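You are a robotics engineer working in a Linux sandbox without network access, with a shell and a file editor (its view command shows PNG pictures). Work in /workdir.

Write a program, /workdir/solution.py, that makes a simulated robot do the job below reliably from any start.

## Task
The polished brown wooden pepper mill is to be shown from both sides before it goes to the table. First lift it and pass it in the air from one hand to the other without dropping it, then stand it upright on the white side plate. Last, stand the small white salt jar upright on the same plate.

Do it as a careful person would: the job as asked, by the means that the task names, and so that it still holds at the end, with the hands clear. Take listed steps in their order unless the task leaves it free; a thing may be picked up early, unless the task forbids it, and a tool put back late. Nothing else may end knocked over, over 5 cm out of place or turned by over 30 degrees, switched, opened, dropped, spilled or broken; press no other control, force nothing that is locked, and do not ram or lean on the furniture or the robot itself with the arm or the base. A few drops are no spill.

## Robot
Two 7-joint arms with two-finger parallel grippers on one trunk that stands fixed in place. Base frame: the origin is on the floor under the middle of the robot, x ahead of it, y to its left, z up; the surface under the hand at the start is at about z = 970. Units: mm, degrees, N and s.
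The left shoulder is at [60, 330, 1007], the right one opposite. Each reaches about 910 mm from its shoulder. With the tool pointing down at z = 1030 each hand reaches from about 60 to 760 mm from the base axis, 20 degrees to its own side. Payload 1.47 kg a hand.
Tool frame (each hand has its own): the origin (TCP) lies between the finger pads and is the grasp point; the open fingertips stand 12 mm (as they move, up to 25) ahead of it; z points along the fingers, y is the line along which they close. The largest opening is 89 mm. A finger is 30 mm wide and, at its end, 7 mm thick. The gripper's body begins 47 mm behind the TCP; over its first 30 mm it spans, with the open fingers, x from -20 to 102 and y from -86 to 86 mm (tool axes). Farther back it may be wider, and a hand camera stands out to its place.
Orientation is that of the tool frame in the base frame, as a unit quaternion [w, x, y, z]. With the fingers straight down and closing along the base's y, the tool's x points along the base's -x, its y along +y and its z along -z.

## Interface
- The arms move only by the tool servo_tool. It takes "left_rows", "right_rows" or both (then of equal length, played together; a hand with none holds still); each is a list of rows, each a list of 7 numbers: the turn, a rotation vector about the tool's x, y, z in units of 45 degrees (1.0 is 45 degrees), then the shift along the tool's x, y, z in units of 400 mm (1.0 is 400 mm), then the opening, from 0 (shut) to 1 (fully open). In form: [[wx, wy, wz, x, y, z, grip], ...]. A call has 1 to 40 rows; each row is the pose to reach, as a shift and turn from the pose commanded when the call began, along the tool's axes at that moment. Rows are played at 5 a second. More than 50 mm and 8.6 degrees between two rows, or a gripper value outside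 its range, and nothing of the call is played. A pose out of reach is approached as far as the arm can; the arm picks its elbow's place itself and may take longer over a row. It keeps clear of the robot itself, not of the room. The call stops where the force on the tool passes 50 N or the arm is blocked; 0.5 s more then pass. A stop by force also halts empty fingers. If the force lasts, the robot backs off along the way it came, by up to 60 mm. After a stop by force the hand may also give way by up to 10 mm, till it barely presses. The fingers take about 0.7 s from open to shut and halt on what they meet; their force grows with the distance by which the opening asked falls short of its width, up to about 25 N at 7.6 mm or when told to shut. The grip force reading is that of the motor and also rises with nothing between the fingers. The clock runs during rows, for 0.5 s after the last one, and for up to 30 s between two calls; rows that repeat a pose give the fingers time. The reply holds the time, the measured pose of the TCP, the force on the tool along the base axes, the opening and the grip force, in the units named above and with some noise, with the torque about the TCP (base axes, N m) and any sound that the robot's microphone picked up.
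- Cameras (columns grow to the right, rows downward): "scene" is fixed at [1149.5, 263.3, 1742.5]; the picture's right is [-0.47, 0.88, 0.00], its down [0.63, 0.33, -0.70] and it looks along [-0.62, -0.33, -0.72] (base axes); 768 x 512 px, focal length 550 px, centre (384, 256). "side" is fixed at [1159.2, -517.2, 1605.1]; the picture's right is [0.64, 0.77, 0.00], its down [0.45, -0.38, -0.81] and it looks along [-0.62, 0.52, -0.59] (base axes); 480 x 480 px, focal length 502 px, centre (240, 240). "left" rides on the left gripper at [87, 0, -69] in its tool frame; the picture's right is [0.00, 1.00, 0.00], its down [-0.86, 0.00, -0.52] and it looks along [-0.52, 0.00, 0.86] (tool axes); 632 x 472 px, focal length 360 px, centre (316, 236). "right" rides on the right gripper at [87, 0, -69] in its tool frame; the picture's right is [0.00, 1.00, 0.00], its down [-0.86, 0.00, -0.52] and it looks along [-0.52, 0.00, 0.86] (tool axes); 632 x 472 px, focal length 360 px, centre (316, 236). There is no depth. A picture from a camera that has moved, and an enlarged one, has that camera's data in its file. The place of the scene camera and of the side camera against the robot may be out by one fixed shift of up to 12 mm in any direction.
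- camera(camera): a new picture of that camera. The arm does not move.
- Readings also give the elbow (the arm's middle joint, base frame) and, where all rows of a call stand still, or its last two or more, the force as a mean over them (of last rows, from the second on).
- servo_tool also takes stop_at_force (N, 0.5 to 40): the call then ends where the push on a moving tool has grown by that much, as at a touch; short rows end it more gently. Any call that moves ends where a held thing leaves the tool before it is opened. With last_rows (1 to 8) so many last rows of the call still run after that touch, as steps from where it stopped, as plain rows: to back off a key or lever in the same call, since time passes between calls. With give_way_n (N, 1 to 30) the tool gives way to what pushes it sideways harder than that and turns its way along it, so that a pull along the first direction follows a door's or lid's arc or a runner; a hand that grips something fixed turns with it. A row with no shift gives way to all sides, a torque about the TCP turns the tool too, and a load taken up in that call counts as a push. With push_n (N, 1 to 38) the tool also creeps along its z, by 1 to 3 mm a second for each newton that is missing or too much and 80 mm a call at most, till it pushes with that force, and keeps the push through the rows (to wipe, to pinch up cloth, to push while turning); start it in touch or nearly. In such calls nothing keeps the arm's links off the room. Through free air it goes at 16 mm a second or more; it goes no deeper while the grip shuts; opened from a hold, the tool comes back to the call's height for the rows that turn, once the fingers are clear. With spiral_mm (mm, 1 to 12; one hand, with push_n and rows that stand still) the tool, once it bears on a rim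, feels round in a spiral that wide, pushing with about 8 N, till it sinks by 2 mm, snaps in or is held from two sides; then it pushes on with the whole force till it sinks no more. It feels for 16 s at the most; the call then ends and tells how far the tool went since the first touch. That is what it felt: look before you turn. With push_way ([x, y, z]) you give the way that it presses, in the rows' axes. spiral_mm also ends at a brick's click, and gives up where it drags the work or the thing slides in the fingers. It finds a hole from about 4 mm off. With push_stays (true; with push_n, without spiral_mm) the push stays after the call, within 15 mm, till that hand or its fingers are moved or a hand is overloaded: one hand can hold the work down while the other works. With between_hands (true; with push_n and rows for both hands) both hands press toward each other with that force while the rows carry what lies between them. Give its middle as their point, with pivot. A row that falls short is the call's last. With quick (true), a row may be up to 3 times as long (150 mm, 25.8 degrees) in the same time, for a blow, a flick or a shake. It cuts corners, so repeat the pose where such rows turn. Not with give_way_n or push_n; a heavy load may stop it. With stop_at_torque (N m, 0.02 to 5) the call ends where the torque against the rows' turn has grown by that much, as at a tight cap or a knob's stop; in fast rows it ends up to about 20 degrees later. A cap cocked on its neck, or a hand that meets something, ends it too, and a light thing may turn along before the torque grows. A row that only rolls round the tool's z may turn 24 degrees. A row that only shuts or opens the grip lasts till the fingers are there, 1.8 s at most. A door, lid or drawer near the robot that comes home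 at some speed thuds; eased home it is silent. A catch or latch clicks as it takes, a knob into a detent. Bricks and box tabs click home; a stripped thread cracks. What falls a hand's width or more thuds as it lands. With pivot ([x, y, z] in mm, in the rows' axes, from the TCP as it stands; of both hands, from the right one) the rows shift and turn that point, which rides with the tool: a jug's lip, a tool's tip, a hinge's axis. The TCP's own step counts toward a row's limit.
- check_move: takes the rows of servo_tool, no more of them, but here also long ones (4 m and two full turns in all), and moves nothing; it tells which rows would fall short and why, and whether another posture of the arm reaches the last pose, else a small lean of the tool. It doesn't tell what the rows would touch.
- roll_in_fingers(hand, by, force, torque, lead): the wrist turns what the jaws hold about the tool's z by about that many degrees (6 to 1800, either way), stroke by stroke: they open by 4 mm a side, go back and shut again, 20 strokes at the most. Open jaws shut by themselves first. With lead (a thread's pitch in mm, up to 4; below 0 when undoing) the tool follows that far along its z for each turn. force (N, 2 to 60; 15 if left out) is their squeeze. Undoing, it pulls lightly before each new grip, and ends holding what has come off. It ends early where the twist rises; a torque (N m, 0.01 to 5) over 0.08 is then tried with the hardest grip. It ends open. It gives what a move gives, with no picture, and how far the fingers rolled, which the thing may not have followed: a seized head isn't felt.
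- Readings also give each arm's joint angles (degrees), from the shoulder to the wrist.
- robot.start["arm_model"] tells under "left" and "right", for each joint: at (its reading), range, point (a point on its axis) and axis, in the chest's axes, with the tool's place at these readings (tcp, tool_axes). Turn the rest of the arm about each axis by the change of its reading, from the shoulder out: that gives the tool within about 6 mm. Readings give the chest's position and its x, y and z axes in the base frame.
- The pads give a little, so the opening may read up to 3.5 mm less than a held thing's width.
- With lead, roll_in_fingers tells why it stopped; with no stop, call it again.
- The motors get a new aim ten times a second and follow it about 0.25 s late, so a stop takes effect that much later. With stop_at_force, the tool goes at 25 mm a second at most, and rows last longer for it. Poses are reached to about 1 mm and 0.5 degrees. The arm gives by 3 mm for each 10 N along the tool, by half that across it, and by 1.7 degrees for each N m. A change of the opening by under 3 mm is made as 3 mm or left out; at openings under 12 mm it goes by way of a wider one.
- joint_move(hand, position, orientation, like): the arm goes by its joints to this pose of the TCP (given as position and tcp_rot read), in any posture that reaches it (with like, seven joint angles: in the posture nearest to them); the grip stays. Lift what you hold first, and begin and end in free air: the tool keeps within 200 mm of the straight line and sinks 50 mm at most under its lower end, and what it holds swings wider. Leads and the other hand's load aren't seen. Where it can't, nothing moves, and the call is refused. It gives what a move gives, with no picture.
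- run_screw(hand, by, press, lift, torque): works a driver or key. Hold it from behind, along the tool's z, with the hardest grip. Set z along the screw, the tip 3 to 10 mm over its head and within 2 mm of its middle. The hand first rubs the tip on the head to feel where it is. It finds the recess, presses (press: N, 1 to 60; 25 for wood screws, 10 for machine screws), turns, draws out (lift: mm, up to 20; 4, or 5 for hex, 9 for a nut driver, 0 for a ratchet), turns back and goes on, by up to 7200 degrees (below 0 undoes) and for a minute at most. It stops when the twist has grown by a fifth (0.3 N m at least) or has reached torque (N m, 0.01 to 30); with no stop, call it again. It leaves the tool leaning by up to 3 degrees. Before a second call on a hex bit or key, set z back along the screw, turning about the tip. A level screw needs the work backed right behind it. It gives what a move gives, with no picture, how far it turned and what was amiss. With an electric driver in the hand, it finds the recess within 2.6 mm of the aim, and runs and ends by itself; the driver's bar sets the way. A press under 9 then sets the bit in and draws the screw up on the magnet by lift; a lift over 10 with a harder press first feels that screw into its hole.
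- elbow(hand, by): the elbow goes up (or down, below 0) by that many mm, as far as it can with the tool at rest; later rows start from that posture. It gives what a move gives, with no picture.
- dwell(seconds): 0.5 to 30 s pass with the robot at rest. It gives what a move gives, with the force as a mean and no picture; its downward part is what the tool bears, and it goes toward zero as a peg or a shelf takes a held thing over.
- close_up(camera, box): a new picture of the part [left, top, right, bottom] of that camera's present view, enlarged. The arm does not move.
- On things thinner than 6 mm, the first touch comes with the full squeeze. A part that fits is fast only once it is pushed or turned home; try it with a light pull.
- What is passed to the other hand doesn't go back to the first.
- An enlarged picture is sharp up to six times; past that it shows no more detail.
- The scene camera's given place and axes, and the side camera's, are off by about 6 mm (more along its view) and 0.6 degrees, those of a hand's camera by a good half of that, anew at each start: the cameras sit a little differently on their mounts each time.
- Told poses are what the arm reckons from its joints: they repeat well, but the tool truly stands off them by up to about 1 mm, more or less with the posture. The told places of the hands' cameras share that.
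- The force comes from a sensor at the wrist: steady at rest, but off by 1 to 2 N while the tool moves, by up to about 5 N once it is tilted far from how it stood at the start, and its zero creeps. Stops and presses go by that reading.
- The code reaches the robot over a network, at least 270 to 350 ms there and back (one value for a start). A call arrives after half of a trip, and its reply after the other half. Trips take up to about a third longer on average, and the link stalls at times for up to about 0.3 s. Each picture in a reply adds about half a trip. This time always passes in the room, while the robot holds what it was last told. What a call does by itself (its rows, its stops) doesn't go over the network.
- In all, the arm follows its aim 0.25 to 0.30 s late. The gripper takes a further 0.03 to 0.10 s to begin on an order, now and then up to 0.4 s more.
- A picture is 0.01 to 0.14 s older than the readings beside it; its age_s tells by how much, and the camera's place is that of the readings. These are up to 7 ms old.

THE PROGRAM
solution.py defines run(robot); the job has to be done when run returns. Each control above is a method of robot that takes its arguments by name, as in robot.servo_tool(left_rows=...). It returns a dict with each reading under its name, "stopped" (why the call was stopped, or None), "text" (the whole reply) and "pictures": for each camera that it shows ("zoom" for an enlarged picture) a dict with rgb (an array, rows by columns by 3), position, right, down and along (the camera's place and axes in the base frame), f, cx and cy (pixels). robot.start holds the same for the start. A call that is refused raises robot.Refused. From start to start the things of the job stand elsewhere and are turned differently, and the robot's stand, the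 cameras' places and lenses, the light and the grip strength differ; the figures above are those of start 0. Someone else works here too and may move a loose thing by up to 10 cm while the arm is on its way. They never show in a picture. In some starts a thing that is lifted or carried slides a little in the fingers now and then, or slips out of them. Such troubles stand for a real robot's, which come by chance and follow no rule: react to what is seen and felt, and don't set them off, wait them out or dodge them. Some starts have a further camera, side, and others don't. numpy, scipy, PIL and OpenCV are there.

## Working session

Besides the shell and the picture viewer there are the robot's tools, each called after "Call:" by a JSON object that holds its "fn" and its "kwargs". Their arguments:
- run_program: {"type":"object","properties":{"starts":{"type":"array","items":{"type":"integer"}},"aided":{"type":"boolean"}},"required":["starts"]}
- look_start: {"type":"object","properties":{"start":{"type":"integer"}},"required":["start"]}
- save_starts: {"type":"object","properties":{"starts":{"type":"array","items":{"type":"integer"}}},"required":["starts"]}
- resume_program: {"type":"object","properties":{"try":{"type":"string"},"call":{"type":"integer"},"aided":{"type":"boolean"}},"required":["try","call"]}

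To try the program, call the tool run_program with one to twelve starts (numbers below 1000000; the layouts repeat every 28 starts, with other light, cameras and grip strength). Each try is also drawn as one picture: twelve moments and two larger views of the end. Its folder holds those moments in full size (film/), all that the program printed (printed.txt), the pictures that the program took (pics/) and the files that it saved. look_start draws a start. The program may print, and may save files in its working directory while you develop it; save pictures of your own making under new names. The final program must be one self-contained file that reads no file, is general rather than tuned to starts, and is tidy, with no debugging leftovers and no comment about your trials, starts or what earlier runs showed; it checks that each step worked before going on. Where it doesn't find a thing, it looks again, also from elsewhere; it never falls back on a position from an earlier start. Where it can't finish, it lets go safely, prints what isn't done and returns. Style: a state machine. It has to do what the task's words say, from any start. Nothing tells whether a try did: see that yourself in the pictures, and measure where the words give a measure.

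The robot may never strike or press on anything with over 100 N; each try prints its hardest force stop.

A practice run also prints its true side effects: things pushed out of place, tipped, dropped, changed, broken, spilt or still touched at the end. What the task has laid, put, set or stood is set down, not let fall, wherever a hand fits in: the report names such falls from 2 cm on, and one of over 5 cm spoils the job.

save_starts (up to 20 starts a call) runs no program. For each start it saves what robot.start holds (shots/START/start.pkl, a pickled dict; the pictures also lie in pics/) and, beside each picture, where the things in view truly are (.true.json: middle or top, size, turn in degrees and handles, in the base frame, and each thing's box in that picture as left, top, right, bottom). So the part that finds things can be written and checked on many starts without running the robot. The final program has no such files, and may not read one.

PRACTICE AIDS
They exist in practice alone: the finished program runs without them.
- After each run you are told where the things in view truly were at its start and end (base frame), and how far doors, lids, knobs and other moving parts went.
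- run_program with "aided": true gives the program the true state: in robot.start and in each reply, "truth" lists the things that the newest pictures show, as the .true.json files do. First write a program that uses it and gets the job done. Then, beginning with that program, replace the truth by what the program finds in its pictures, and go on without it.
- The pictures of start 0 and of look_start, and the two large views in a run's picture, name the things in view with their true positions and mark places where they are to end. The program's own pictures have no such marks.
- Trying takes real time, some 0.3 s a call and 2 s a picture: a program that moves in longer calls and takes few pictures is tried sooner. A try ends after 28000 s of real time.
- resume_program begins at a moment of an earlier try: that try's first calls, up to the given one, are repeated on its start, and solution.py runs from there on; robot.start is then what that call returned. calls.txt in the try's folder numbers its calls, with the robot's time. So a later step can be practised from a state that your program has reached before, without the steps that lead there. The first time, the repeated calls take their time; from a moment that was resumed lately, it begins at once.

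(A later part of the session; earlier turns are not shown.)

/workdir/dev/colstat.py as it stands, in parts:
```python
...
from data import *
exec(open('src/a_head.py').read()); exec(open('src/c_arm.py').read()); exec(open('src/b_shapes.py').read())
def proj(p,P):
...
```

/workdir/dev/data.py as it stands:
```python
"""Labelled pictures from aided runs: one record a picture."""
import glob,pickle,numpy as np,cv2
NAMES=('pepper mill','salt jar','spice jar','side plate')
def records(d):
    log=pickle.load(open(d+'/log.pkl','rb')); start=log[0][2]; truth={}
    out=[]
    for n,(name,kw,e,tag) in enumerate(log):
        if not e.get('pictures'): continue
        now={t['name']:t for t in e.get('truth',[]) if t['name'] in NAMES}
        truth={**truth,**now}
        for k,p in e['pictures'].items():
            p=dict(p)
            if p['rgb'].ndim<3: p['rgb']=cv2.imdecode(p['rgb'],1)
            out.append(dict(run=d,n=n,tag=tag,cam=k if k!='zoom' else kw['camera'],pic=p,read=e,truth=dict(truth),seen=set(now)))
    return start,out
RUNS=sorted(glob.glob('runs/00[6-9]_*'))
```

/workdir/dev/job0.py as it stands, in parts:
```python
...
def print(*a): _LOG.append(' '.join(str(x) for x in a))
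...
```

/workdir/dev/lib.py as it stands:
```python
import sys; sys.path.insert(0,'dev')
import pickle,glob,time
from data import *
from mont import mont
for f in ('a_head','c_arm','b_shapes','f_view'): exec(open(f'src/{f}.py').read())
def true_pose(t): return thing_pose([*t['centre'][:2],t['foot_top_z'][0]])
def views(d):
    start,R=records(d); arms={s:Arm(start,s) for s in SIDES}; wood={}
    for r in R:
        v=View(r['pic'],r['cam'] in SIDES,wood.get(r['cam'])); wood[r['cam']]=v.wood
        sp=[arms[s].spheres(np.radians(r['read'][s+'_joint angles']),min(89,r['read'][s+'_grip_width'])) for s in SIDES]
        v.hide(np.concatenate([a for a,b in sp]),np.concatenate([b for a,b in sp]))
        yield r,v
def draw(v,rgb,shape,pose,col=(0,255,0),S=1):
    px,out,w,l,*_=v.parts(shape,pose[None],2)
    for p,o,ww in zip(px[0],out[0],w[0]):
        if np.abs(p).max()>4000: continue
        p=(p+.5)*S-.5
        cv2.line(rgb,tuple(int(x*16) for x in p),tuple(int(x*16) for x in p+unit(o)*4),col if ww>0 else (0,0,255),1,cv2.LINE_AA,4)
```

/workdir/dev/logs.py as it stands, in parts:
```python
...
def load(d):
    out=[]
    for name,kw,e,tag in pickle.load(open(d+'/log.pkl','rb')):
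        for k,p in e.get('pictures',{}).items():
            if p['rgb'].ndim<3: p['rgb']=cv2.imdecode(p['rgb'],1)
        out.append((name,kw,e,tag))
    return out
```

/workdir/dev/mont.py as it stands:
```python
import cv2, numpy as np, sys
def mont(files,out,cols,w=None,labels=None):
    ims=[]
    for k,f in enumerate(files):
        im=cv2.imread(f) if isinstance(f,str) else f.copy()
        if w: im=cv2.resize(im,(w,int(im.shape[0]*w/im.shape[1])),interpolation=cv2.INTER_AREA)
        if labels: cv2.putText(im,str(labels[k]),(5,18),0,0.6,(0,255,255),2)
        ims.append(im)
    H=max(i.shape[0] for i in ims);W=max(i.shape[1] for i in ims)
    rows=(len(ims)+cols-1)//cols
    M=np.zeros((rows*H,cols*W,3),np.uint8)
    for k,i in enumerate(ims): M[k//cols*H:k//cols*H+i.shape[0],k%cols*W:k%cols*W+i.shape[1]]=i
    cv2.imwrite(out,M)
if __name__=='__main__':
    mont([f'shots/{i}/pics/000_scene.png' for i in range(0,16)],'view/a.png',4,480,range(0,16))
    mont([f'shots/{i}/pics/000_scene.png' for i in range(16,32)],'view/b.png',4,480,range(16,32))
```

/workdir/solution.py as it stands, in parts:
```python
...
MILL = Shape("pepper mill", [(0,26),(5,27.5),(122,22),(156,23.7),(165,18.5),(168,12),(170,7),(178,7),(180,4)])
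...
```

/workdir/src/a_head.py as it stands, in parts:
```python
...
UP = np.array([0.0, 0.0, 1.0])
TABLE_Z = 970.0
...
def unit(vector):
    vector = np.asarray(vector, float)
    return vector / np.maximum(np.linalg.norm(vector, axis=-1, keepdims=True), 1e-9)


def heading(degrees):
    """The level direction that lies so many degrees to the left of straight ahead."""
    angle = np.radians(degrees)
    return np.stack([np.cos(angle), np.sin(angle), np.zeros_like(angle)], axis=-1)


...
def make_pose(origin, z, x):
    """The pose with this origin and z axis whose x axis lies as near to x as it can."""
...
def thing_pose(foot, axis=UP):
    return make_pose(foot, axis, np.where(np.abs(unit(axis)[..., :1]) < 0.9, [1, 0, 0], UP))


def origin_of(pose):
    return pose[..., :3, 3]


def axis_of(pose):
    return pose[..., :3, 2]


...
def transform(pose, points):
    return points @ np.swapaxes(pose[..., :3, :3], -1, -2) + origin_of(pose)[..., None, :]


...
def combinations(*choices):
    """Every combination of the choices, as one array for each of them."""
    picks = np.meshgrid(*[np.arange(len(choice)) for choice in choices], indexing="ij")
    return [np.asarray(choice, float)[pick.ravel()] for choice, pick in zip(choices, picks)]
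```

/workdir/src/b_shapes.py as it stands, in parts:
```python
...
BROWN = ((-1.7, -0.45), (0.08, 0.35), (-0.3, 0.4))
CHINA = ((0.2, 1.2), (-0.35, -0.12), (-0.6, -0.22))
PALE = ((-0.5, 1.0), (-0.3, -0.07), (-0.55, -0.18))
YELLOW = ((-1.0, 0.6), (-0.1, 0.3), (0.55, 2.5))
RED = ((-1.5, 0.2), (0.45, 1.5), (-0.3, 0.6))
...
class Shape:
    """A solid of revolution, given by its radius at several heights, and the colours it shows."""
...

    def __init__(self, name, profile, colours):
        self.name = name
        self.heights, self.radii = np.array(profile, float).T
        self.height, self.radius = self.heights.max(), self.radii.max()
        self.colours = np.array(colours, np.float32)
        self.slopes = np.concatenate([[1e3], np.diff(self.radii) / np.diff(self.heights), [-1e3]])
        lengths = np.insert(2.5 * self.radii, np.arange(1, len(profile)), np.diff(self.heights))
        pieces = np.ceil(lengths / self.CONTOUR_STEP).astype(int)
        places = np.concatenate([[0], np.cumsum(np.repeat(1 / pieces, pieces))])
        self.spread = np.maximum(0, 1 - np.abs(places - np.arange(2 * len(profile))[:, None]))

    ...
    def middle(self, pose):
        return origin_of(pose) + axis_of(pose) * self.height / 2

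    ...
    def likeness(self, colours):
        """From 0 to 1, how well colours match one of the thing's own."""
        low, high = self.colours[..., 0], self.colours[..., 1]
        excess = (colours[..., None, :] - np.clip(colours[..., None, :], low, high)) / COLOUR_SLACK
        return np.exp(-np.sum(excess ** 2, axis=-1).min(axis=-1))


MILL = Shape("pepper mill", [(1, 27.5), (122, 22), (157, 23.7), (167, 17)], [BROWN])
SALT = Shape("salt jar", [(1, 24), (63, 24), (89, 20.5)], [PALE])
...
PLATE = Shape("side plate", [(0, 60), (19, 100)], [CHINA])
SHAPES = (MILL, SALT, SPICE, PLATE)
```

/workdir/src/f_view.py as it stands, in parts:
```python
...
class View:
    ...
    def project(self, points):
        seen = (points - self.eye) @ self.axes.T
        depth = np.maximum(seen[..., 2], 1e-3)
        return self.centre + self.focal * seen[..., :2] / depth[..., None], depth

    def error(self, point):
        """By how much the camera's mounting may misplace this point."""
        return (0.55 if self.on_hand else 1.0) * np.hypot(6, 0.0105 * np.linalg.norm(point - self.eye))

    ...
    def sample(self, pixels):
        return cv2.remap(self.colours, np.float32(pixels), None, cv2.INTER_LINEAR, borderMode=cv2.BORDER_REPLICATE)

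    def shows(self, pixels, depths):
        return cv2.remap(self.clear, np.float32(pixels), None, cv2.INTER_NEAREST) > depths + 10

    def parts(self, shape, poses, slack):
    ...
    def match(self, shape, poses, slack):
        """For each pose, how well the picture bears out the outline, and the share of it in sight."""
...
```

```bash
cd /workdir && python - <<'E'
import re
s=open('src/b_shapes.py').read()
s=s.replace('def __init__(self, name, profile, colours):','def __init__(self, name, height, profile, colours):')
s=s.replace('self.height, self.radius = self.heights.max(), self.radii.max()','self.height, self.radius = height, self.radii.max()')
a=s.index('MILL = Shape'); b=s.index('SHAPES =')
s=s[:a]+'''MILL = Shape("pepper mill", 180, [(0, 27.5), (120, 22.3), (154, 23.7), (164, 18)], [BROWN])
SALT = Shape("salt jar", 89, [(1, 24), (58, 24), (89, 20.5)], [PALE])
SPICE = Shape("spice jar", 103, [(1, 21.5), (74, 21), (103, 19.5)], [YELLOW, RED])
PLATE = Shape("side plate", 20, [(17, 100), (19.5, 100)], [CHINA])
'''+s[b:]
open('src/b_shapes.py','w').write(s)
E
cat > dev/ev1.py <<'E'
exec(open('dev/lib.py').read())
x,y=combinations(np.arange(150,951,5.),np.arange(-500,501,5.))
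G=thing_pose(np.column_stack([x,y,0*x+TABLE_Z]))
def smap(v,sh,G):
    pts=transform(G,np.outer(np.linspace(sh.heights[0],sh.heights[-1],6),UP))
    px,dp=v.project(pts); s=v.shows(px,dp)
    keep=np.flatnonzero((sh.likeness(v.sample(px))*s).sum(1)>0.25*np.maximum(s.sum(1),1))
    sc=np.zeros(len(G)); se=np.zeros(len(G))
    if len(keep): sc[keep],se[keep]=v.match(sh,G[keep],3)
    return sc,se,len(keep)
out=[]
for d in RUNS[int(sys.argv[1])::int(sys.argv[2])]:
    for r,v in views(d):
        if r['n'] not in (0,4,5,6): continue
        for sh in SHAPES:
            if sh.name not in r['truth']: continue
            t=time.time(); sc,se,n=smap(v,sh,G); t=time.time()-t
            p=true_pose(r['truth'][sh.name]); dist=np.linalg.norm(origin_of(G)-origin_of(p),axis=1)
            ev=sc*np.minimum(se/0.8,1)
            k=np.where(dist<30,ev,-1).argmax(); f=np.where(dist>45,ev,-1).argmax()
            out.append((d,r['n'],r['cam'],sh.name,ev[k],v.match(sh,p[None],3)[1][0],dist[k],v.error(origin_of(p)),ev[f],origin_of(G[f]),n,t))
pickle.dump(out,open(f'view/ev1_{sys.argv[1]}.pkl','wb'))
E
cat > dev/ev1s.py <<'E'
import pickle,numpy as np
O=pickle.load(open('view/ev1_0.pkl','rb'))+pickle.load(open('view/ev1_1.pkl','rb'))
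pc=lambda a:np.percentile(a,[0,2,10,50,90,98,100]).round(2).tolist()
for nm in ('pepper mill','salt jar','spice jar','side plate'):
  for grp,f in (('fixed',lambda o:o[2] in('scene','side')),('hand',lambda o:o[2] in('left','right'))):
    A=[o for o in O if o[3]==nm and f(o)]; V=[o for o in A if o[5]>.8]
    print(nm,grp,len(A),len(V),'true',pc([o[4] for o in V]),'\n     false',pc([o[8] for o in A]),'wrong',sum(o[8]>o[4] for o in V),'err/sig',pc([o[6]/o[7] for o in V])[3:],'n',np.mean([o[10] for o in A]).round(),'t',np.mean([o[11] for o in A]).round(3))
E
export OMP_NUM_THREADS=1 OPENBLAS_NUM_THREADS=1; time (python dev/ev1.py 0 2 & python dev/ev1.py 1 2; wait); python dev/ev1s.py
```

```text
pepper mill fixed 111 110 true [0.6, 0.66, 0.7, 0.77, 0.82, 0.86, 0.86] 
     false [0.19, 0.21, 0.33, 0.46, 0.57, 0.64, 0.66] wrong 0 err/sig [0.95, 1.83, 2.25, 2.29] n 4634.0 t 0.19
pepper mill hand 148 91 true [0.43, 0.49, 0.56, 0.69, 0.77, 0.83, 0.85] 
     false [0.06, 0.07, 0.09, 0.27, 0.47, 0.56, 0.59] wrong 0 err/sig [0.97, 1.98, 2.35, 3.13] n 3635.0 t 0.159
salt jar fixed 111 111 true [0.14, 0.16, 0.22, 0.35, 0.61, 0.68, 0.71] 
     false [0.24, 0.26, 0.29, 0.34, 0.39, 0.44, 0.49] wrong 56 err/sig [0.93, 1.73, 2.24, 2.45] n 13408.0 t 0.369
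salt jar hand 148 112 true [0.21, 0.27, 0.34, 0.52, 0.68, 0.74, 0.77] 
     false [0.2, 0.21, 0.23, 0.31, 0.37, 0.44, 0.5] wrong 7 err/sig [1.07, 2.17, 2.43, 3.82] n 8221.0 t 0.236
spice jar fixed 90 85 true [0.2, 0.21, 0.25, 0.38, 0.48, 0.57, 0.63] 
     false [0.0, 0.0, 0.0, 0.19, 0.27, 0.34, 0.35] wrong 2 err/sig [0.92, 1.82, 2.39, 2.64] n 199.0 t 0.066
spice jar hand 120 90 true [0.06, 0.13, 0.24, 0.33, 0.41, 0.43, 0.46] 
     false [0.0, 0.0, 0.0, 0.2, 0.29, 0.36, 0.39] wrong 4 err/sig [1.31, 2.73, 3.44, 4.21] n 200.0 t 0.066
side plate fixed 111 108 true [0.8, 0.83, 0.87, 0.93, 0.95, 0.96, 0.96] 
     false [0.07, 0.07, 0.08, 0.12, 0.16, 0.18, 0.22] wrong 0 err/sig [0.96, 1.61, 2.16, 2.23] n 5122.0 t 0.232
side plate hand 148 111 true [0.0, 0.63, 0.82, 0.93, 0.95, 0.96, 0.96] 
     false [0.04, 0.06, 0.08, 0.12, 0.17, 0.19, 0.2] wrong 1 err/sig [1.08, 1.94, 3.08, 7.04] n 4801.0 t 0.226
real	1m55.756s
user	3m28.036s
sys	0m13.012s
```

```bash
cd /workdir && cat > dev/crops.py <<'E'
exec(open('dev/lib.py').read())
O=pickle.load(open('view/ev1_0.pkl','rb'))+pickle.load(open('view/ev1_1.pkl','rb'))
nm=sys.argv[1]; sh=[s for s in SHAPES if s.name==nm][0]
A=[o for o in O if o[3]==nm]
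T=sorted([o for o in A if o[5]>.8],key=lambda o:o[4])[:24]; F=sorted(A,key=lambda o:-o[8])[:24]
ims={}
for d in sorted({o[0] for o in T+F}):
    for r,v in views(d):
        if r['n']>6: break
        for k,o in enumerate(T+F):
            if o[:3]==(d,r['n'],r['cam']):
                p=true_pose(r['truth'][nm]) if k<24 else thing_pose(o[9])
                c,dp=v.project(sh.middle(p)); R=int(sh.height*.9*v.focal/dp)
                im=cv2.getRectSubPix(r['pic']['rgb'][...,::-1].copy(),(2*R,2*R),tuple(map(float,c))); im=cv2.resize(im,(220,220),interpolation=cv2.INTER_CUBIC)
                ims[k]=(im,f"{o[4] if k<24 else o[8]:.2f} {o[2]} {o[1]}")
mont([ims[k][0] for k in range(48)],'view/a.png',8,None,[ims[k][1] for k in range(48)])
E
python dev/crops.py "salt jar"
```

```text
(no output)
```

View /workdir/view/a.png

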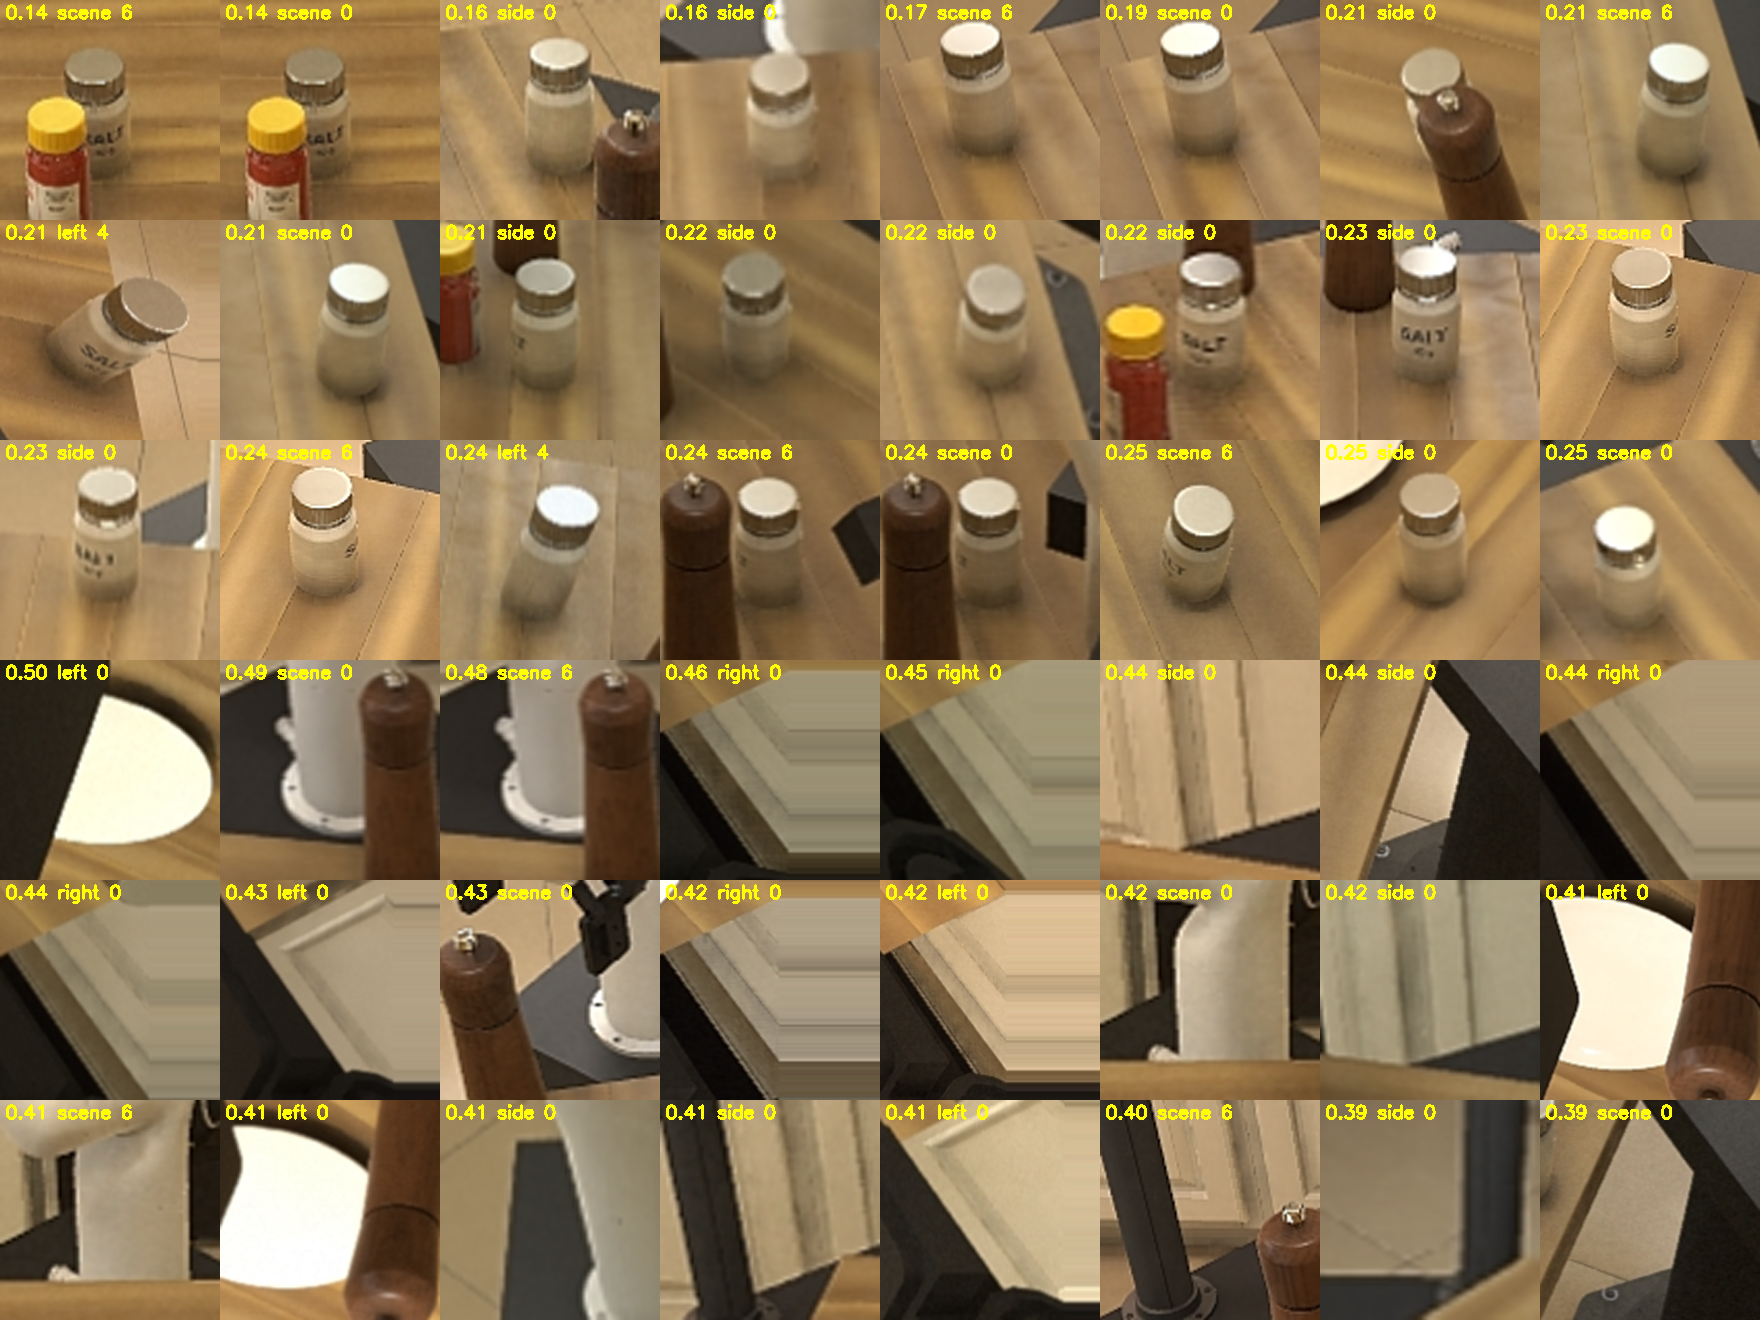

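```bash
cd /workdir && cat > dev/ev2.py <<'E'
exec(open('dev/lib.py').read())
x,y=combinations(np.arange(150,951,5.),np.arange(-500,501,5.))
G=thing_pose(np.column_stack([x,y,0*x+TABLE_Z]))
sh={'s':SALT,'p':SPICE,'m':MILL}[sys.argv[2]]
RINGS={SALT:[(89,20.5),(72,20.5)],SPICE:[(103,19.5),(84,19.5)],MILL:[(121,22.3),(156,23.5)]}[sh]
def ring(v,P,h,r,slack):
    P=make_pose(origin_of(P),axis_of(P),v.eye-origin_of(P))
    px,dp=v.project(transform(P,heading(np.linspace(-60,60,7))*r+UP*h))
    t=np.gradient(px,axis=1); al=unit(t)*np.maximum(slack*v.focal/dp,1.3)[...,None]; o=al[...,::-1]*[-1,1]
    a=(v.sample(px-o)-v.sample(px+o)); b=(v.sample(px+al)-v.sample(px-al))
    return np.linalg.norm(a/v.CONTRAST_SCALE,axis=-1),np.linalg.norm(b/v.CONTRAST_SCALE,axis=-1),a[...,0]
out=[]
for d in RUNS[int(sys.argv[1])::2]:
    for r,v in views(d):
        if r['n'] not in (0,4,5): continue
        if sh.name not in r['truth']: continue
        pts=transform(G,np.outer(np.linspace(sh.heights[0],sh.heights[-1],6),UP))
        px,dp=v.project(pts); s=v.shows(px,dp)
        keep=np.flatnonzero((sh.likeness(v.sample(px))*s).sum(1)>0.15*np.maximum(s.sum(1),1))
        if not len(keep): continue
        P=G[keep]; p=true_pose(r['truth'][sh.name]); dist=np.linalg.norm(origin_of(P)-origin_of(p),axis=1)
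        px,o,w,l,ac,be,i,ou,co=v.parts(sh,P,3); tot=w.sum(1)+1e-9
        F={'dist':dist,'seen':tot/l.sum(1),'fill':(w*co).sum(1)/tot,'inner':(w*i).sum(1)/tot,'outer':(w*ou).sum(1)/tot}
        for c in (.5,.2,.08):
            e=(ac**2-be**2)/(ac**2+be**2+c); F[f'e{c}']=(w*e).sum(1)/tot; F[f'ei{c}']=(w*e*i).sum(1)/tot
        for k,(h,rr) in enumerate(RINGS):
            a,b,sg=ring(v,P,h,rr,3)
            for c in (.5,.2): F[f'r{k}{c}']=((a**2-b**2)/(a**2+b**2+c)).mean(1)
            F[f's{k}']=np.tanh(sg/.2).mean(1)
        m=(F['e0.2']>.12)&(F['seen']>.3)
        out.append((d,r['n'],r['cam'],v.match(sh,p[None],3)[1][0],{k:np.float32(a[m]) for k,a in F.items()}))
pickle.dump(out,open(f'view/ev2_{sys.argv[2]}{sys.argv[1]}.pkl','wb'))
E
cat > dev/ev2s.py <<'E'
import pickle,numpy as np,sys
O=pickle.load(open(f'view/ev2_{sys.argv[1]}0.pkl','rb'))+pickle.load(open(f'view/ev2_{sys.argv[1]}1.pkl','rb'))
pc=lambda a:np.percentile(a,[0,2,10,50,90,98,100]).round(2).tolist()
P=lambda a:np.maximum(a,0)
fs={
 'old':lambda F:(.4*F['e0.5']+.6*F['ei0.5'])*np.sqrt(F['fill']),
 'e.2':lambda F:F['e0.2']*np.sqrt(F['fill']),
 'e.08':lambda F:F['e0.08']*np.sqrt(F['fill']),
 'e.2 f.25':lambda F:F['e0.2']*F['fill']**.25,
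 'e+r':lambda F:(2*F['e0.2']+F['r00.2']+F['r10.2'])/4*np.sqrt(F['fill']),
 'e+r f.25':lambda F:(2*F['e0.2']+F['r00.2']+F['r10.2'])/4*F['fill']**.25,
 'e*r':lambda F:np.sqrt(P(F['e0.2'])*P(F['r00.2']+F['r10.2'])/2*F['fill']),
 'e*r f.25':lambda F:np.sqrt(P(F['e0.2'])*P(F['r00.2']+F['r10.2'])/2)*F['fill']**.25,
 'e*r1':lambda F:np.sqrt(P(F['e0.2'])*P(F['r10.2'])*F['fill']),
 'e*r0':lambda F:np.sqrt(P(F['e0.2'])*P(F['r00.2'])*F['fill']),
 'e*s':lambda F:np.sqrt(P(F['e0.2'])*P(F['s0']-F['s1'])/2*F['fill']),
 'e*-s':lambda F:np.sqrt(P(F['e0.2'])*P(F['s1']-F['s0'])/2*F['fill']),
 'e+s':lambda F:(2*F['e0.2']+F['s0']-F['s1'])/4*np.sqrt(F['fill']),
}
for nm,f in fs.items():
    T=[];Fa=[];W=0
    for d,n,cam,seen,F in O:
        if not len(F['dist']): continue
        ev=f(F)*np.minimum(F['seen']/.8,1); t=ev[F['dist']<30].max(initial=0); fa=ev[F['dist']>45].max(initial=0)
        Fa.append(fa)
        if seen>.8: T.append(t); W+=fa>t
    print(f'{nm:10}',len(T),'wrong',W,'true',pc(T),'false',pc(Fa)[3:])
E
export OMP_NUM_THREADS=1 OPENBLAS_NUM_THREADS=1; for s in s p m; do python dev/ev2.py 0 $s & python dev/ev2.py 1 $s; wait; python dev/ev2s.py $s; echo; done
```

```text
old        186 wrong 46 true [0.14, 0.2, 0.26, 0.47, 0.66, 0.72, 0.77] false [0.33, 0.39, 0.44, 0.5]
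e.2        186 wrong 20 true [0.16, 0.29, 0.38, 0.6, 0.76, 0.82, 0.85] false [0.38, 0.47, 0.53, 0.58]
e.08       186 wrong 19 true [0.19, 0.34, 0.44, 0.67, 0.81, 0.86, 0.89] false [0.42, 0.51, 0.57, 0.61]
e.2 f.25   186 wrong 22 true [0.19, 0.36, 0.43, 0.62, 0.77, 0.82, 0.86] false [0.48, 0.56, 0.59, 0.63]
e+r        186 wrong 2 true [0.23, 0.39, 0.46, 0.63, 0.74, 0.77, 0.82] false [0.32, 0.38, 0.4, 0.43]
e+r f.25   186 wrong 2 true [0.29, 0.47, 0.54, 0.66, 0.75, 0.78, 0.82] false [0.44, 0.51, 0.54, 0.57]
e*r        186 wrong 2 true [0.23, 0.37, 0.44, 0.63, 0.73, 0.77, 0.82] false [0.32, 0.37, 0.4, 0.42]
e*r f.25   186 wrong 2 true [0.29, 0.45, 0.52, 0.65, 0.75, 0.78, 0.82] false [0.44, 0.51, 0.54, 0.57]
e*r1       186 wrong 3 true [0.24, 0.39, 0.45, 0.64, 0.74, 0.8, 0.82] false [0.37, 0.45, 0.48, 0.52]
e*r0       186 wrong 2 true [0.27, 0.4, 0.48, 0.64, 0.75, 0.81, 0.83] false [0.37, 0.44, 0.5, 0.58]
e*s        186 wrong 2 true [0.25, 0.42, 0.5, 0.7, 0.81, 0.86, 0.9] false [0.28, 0.35, 0.38, 0.44]
e*-s       186 wrong 11 true [0.2, 0.27, 0.32, 0.45, 0.55, 0.58, 0.6] false [0.26, 0.35, 0.4, 0.45]
e+s        186 wrong 1 true [0.25, 0.44, 0.53, 0.72, 0.82, 0.86, 0.91] false [0.3, 0.37, 0.43, 0.47]

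old        147 wrong 5 true [0.07, 0.16, 0.25, 0.35, 0.45, 0.51, 0.63] false [0.2, 0.28, 0.35, 0.39]
e.2        147 wrong 0 true [0.12, 0.41, 0.51, 0.61, 0.73, 0.81, 0.83] false [0.25, 0.36, 0.4, 0.48]
e.08       147 wrong 0 true [0.13, 0.44, 0.54, 0.64, 0.76, 0.84, 0.87] false [0.26, 0.37, 0.41, 0.52]
e.2 f.25   147 wrong 0 true [0.17, 0.53, 0.6, 0.69, 0.77, 0.82, 0.83] false [0.3, 0.39, 0.42, 0.51]
e+r        147 wrong 0 true [0.12, 0.44, 0.52, 0.59, 0.71, 0.76, 0.79] false [0.16, 0.26, 0.36, 0.39]
e+r f.25   147 wrong 0 true [0.16, 0.56, 0.61, 0.67, 0.74, 0.78, 0.8] false [0.2, 0.3, 0.38, 0.42]
e*r        147 wrong 0 true [0.12, 0.44, 0.52, 0.59, 0.71, 0.76, 0.79] false [0.15, 0.26, 0.35, 0.39]
e*r f.25   147 wrong 0 true [0.16, 0.55, 0.6, 0.67, 0.74, 0.78, 0.8] false [0.19, 0.3, 0.38, 0.42]
e*r1       147 wrong 1 true [0.06, 0.44, 0.54, 0.63, 0.73, 0.8, 0.85] false [0.19, 0.29, 0.44, 0.51]
e*r0       147 wrong 0 true [0.16, 0.39, 0.47, 0.56, 0.68, 0.75, 0.78] false [0.19, 0.3, 0.34, 0.36]
e*s        147 wrong 0 true [0.11, 0.29, 0.35, 0.43, 0.57, 0.69, 0.74] false [0.17, 0.27, 0.31, 0.34]
e*-s       147 wrong 13 true [0.09, 0.18, 0.28, 0.39, 0.45, 0.49, 0.52] false [0.14, 0.27, 0.46, 0.49]
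e+s        147 wrong 0 true [0.11, 0.3, 0.37, 0.44, 0.57, 0.69, 0.74] false [0.18, 0.27, 0.32, 0.36]

old        164 wrong 0 true [0.43, 0.5, 0.62, 0.73, 0.81, 0.85, 0.86] false [0.34, 0.52, 0.6, 0.64]
e.2        164 wrong 1 true [0.49, 0.62, 0.72, 0.82, 0.87, 0.9, 0.92] false [0.39, 0.56, 0.65, 0.71]
e.08       164 wrong 1 true [0.52, 0.66, 0.75, 0.85, 0.9, 0.92, 0.94] false [0.4, 0.59, 0.68, 0.74]
e.2 f.25   164 wrong 0 true [0.57, 0.64, 0.72, 0.82, 0.88, 0.9, 0.92] false [0.4, 0.56, 0.65, 0.71]
e+r        164 wrong 3 true [0.3, 0.37, 0.43, 0.5, 0.57, 0.61, 0.65] false [0.27, 0.38, 0.45, 0.53]
e+r f.25   164 wrong 5 true [0.3, 0.37, 0.43, 0.51, 0.58, 0.62, 0.68] false [0.3, 0.39, 0.46, 0.53]
e*r        164 wrong 20 true [0.0, 0.2, 0.32, 0.44, 0.54, 0.6, 0.65] false [0.26, 0.38, 0.44, 0.53]
e*r f.25   164 wrong 24 true [0.0, 0.2, 0.32, 0.44, 0.55, 0.6, 0.68] false [0.28, 0.38, 0.45, 0.53]
e*r1       164 wrong 9 true [0.19, 0.35, 0.42, 0.54, 0.63, 0.68, 0.74] false [0.27, 0.41, 0.55, 0.56]
e*r0       164 wrong 26 true [0.2, 0.23, 0.36, 0.5, 0.63, 0.69, 0.72] false [0.32, 0.49, 0.54, 0.63]
e*s        164 wrong 96 true [0.0, 0.15, 0.2, 0.31, 0.4, 0.45, 0.55] false [0.29, 0.45, 0.5, 0.54]
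e*-s       164 wrong 0 true [0.23, 0.37, 0.49, 0.62, 0.72, 0.76, 0.8] false [0.24, 0.37, 0.52, 0.64]
e+s        164 wrong 70 true [0.26, 0.28, 0.32, 0.37, 0.43, 0.5, 0.57] false [0.3, 0.45, 0.5, 0.54]
```

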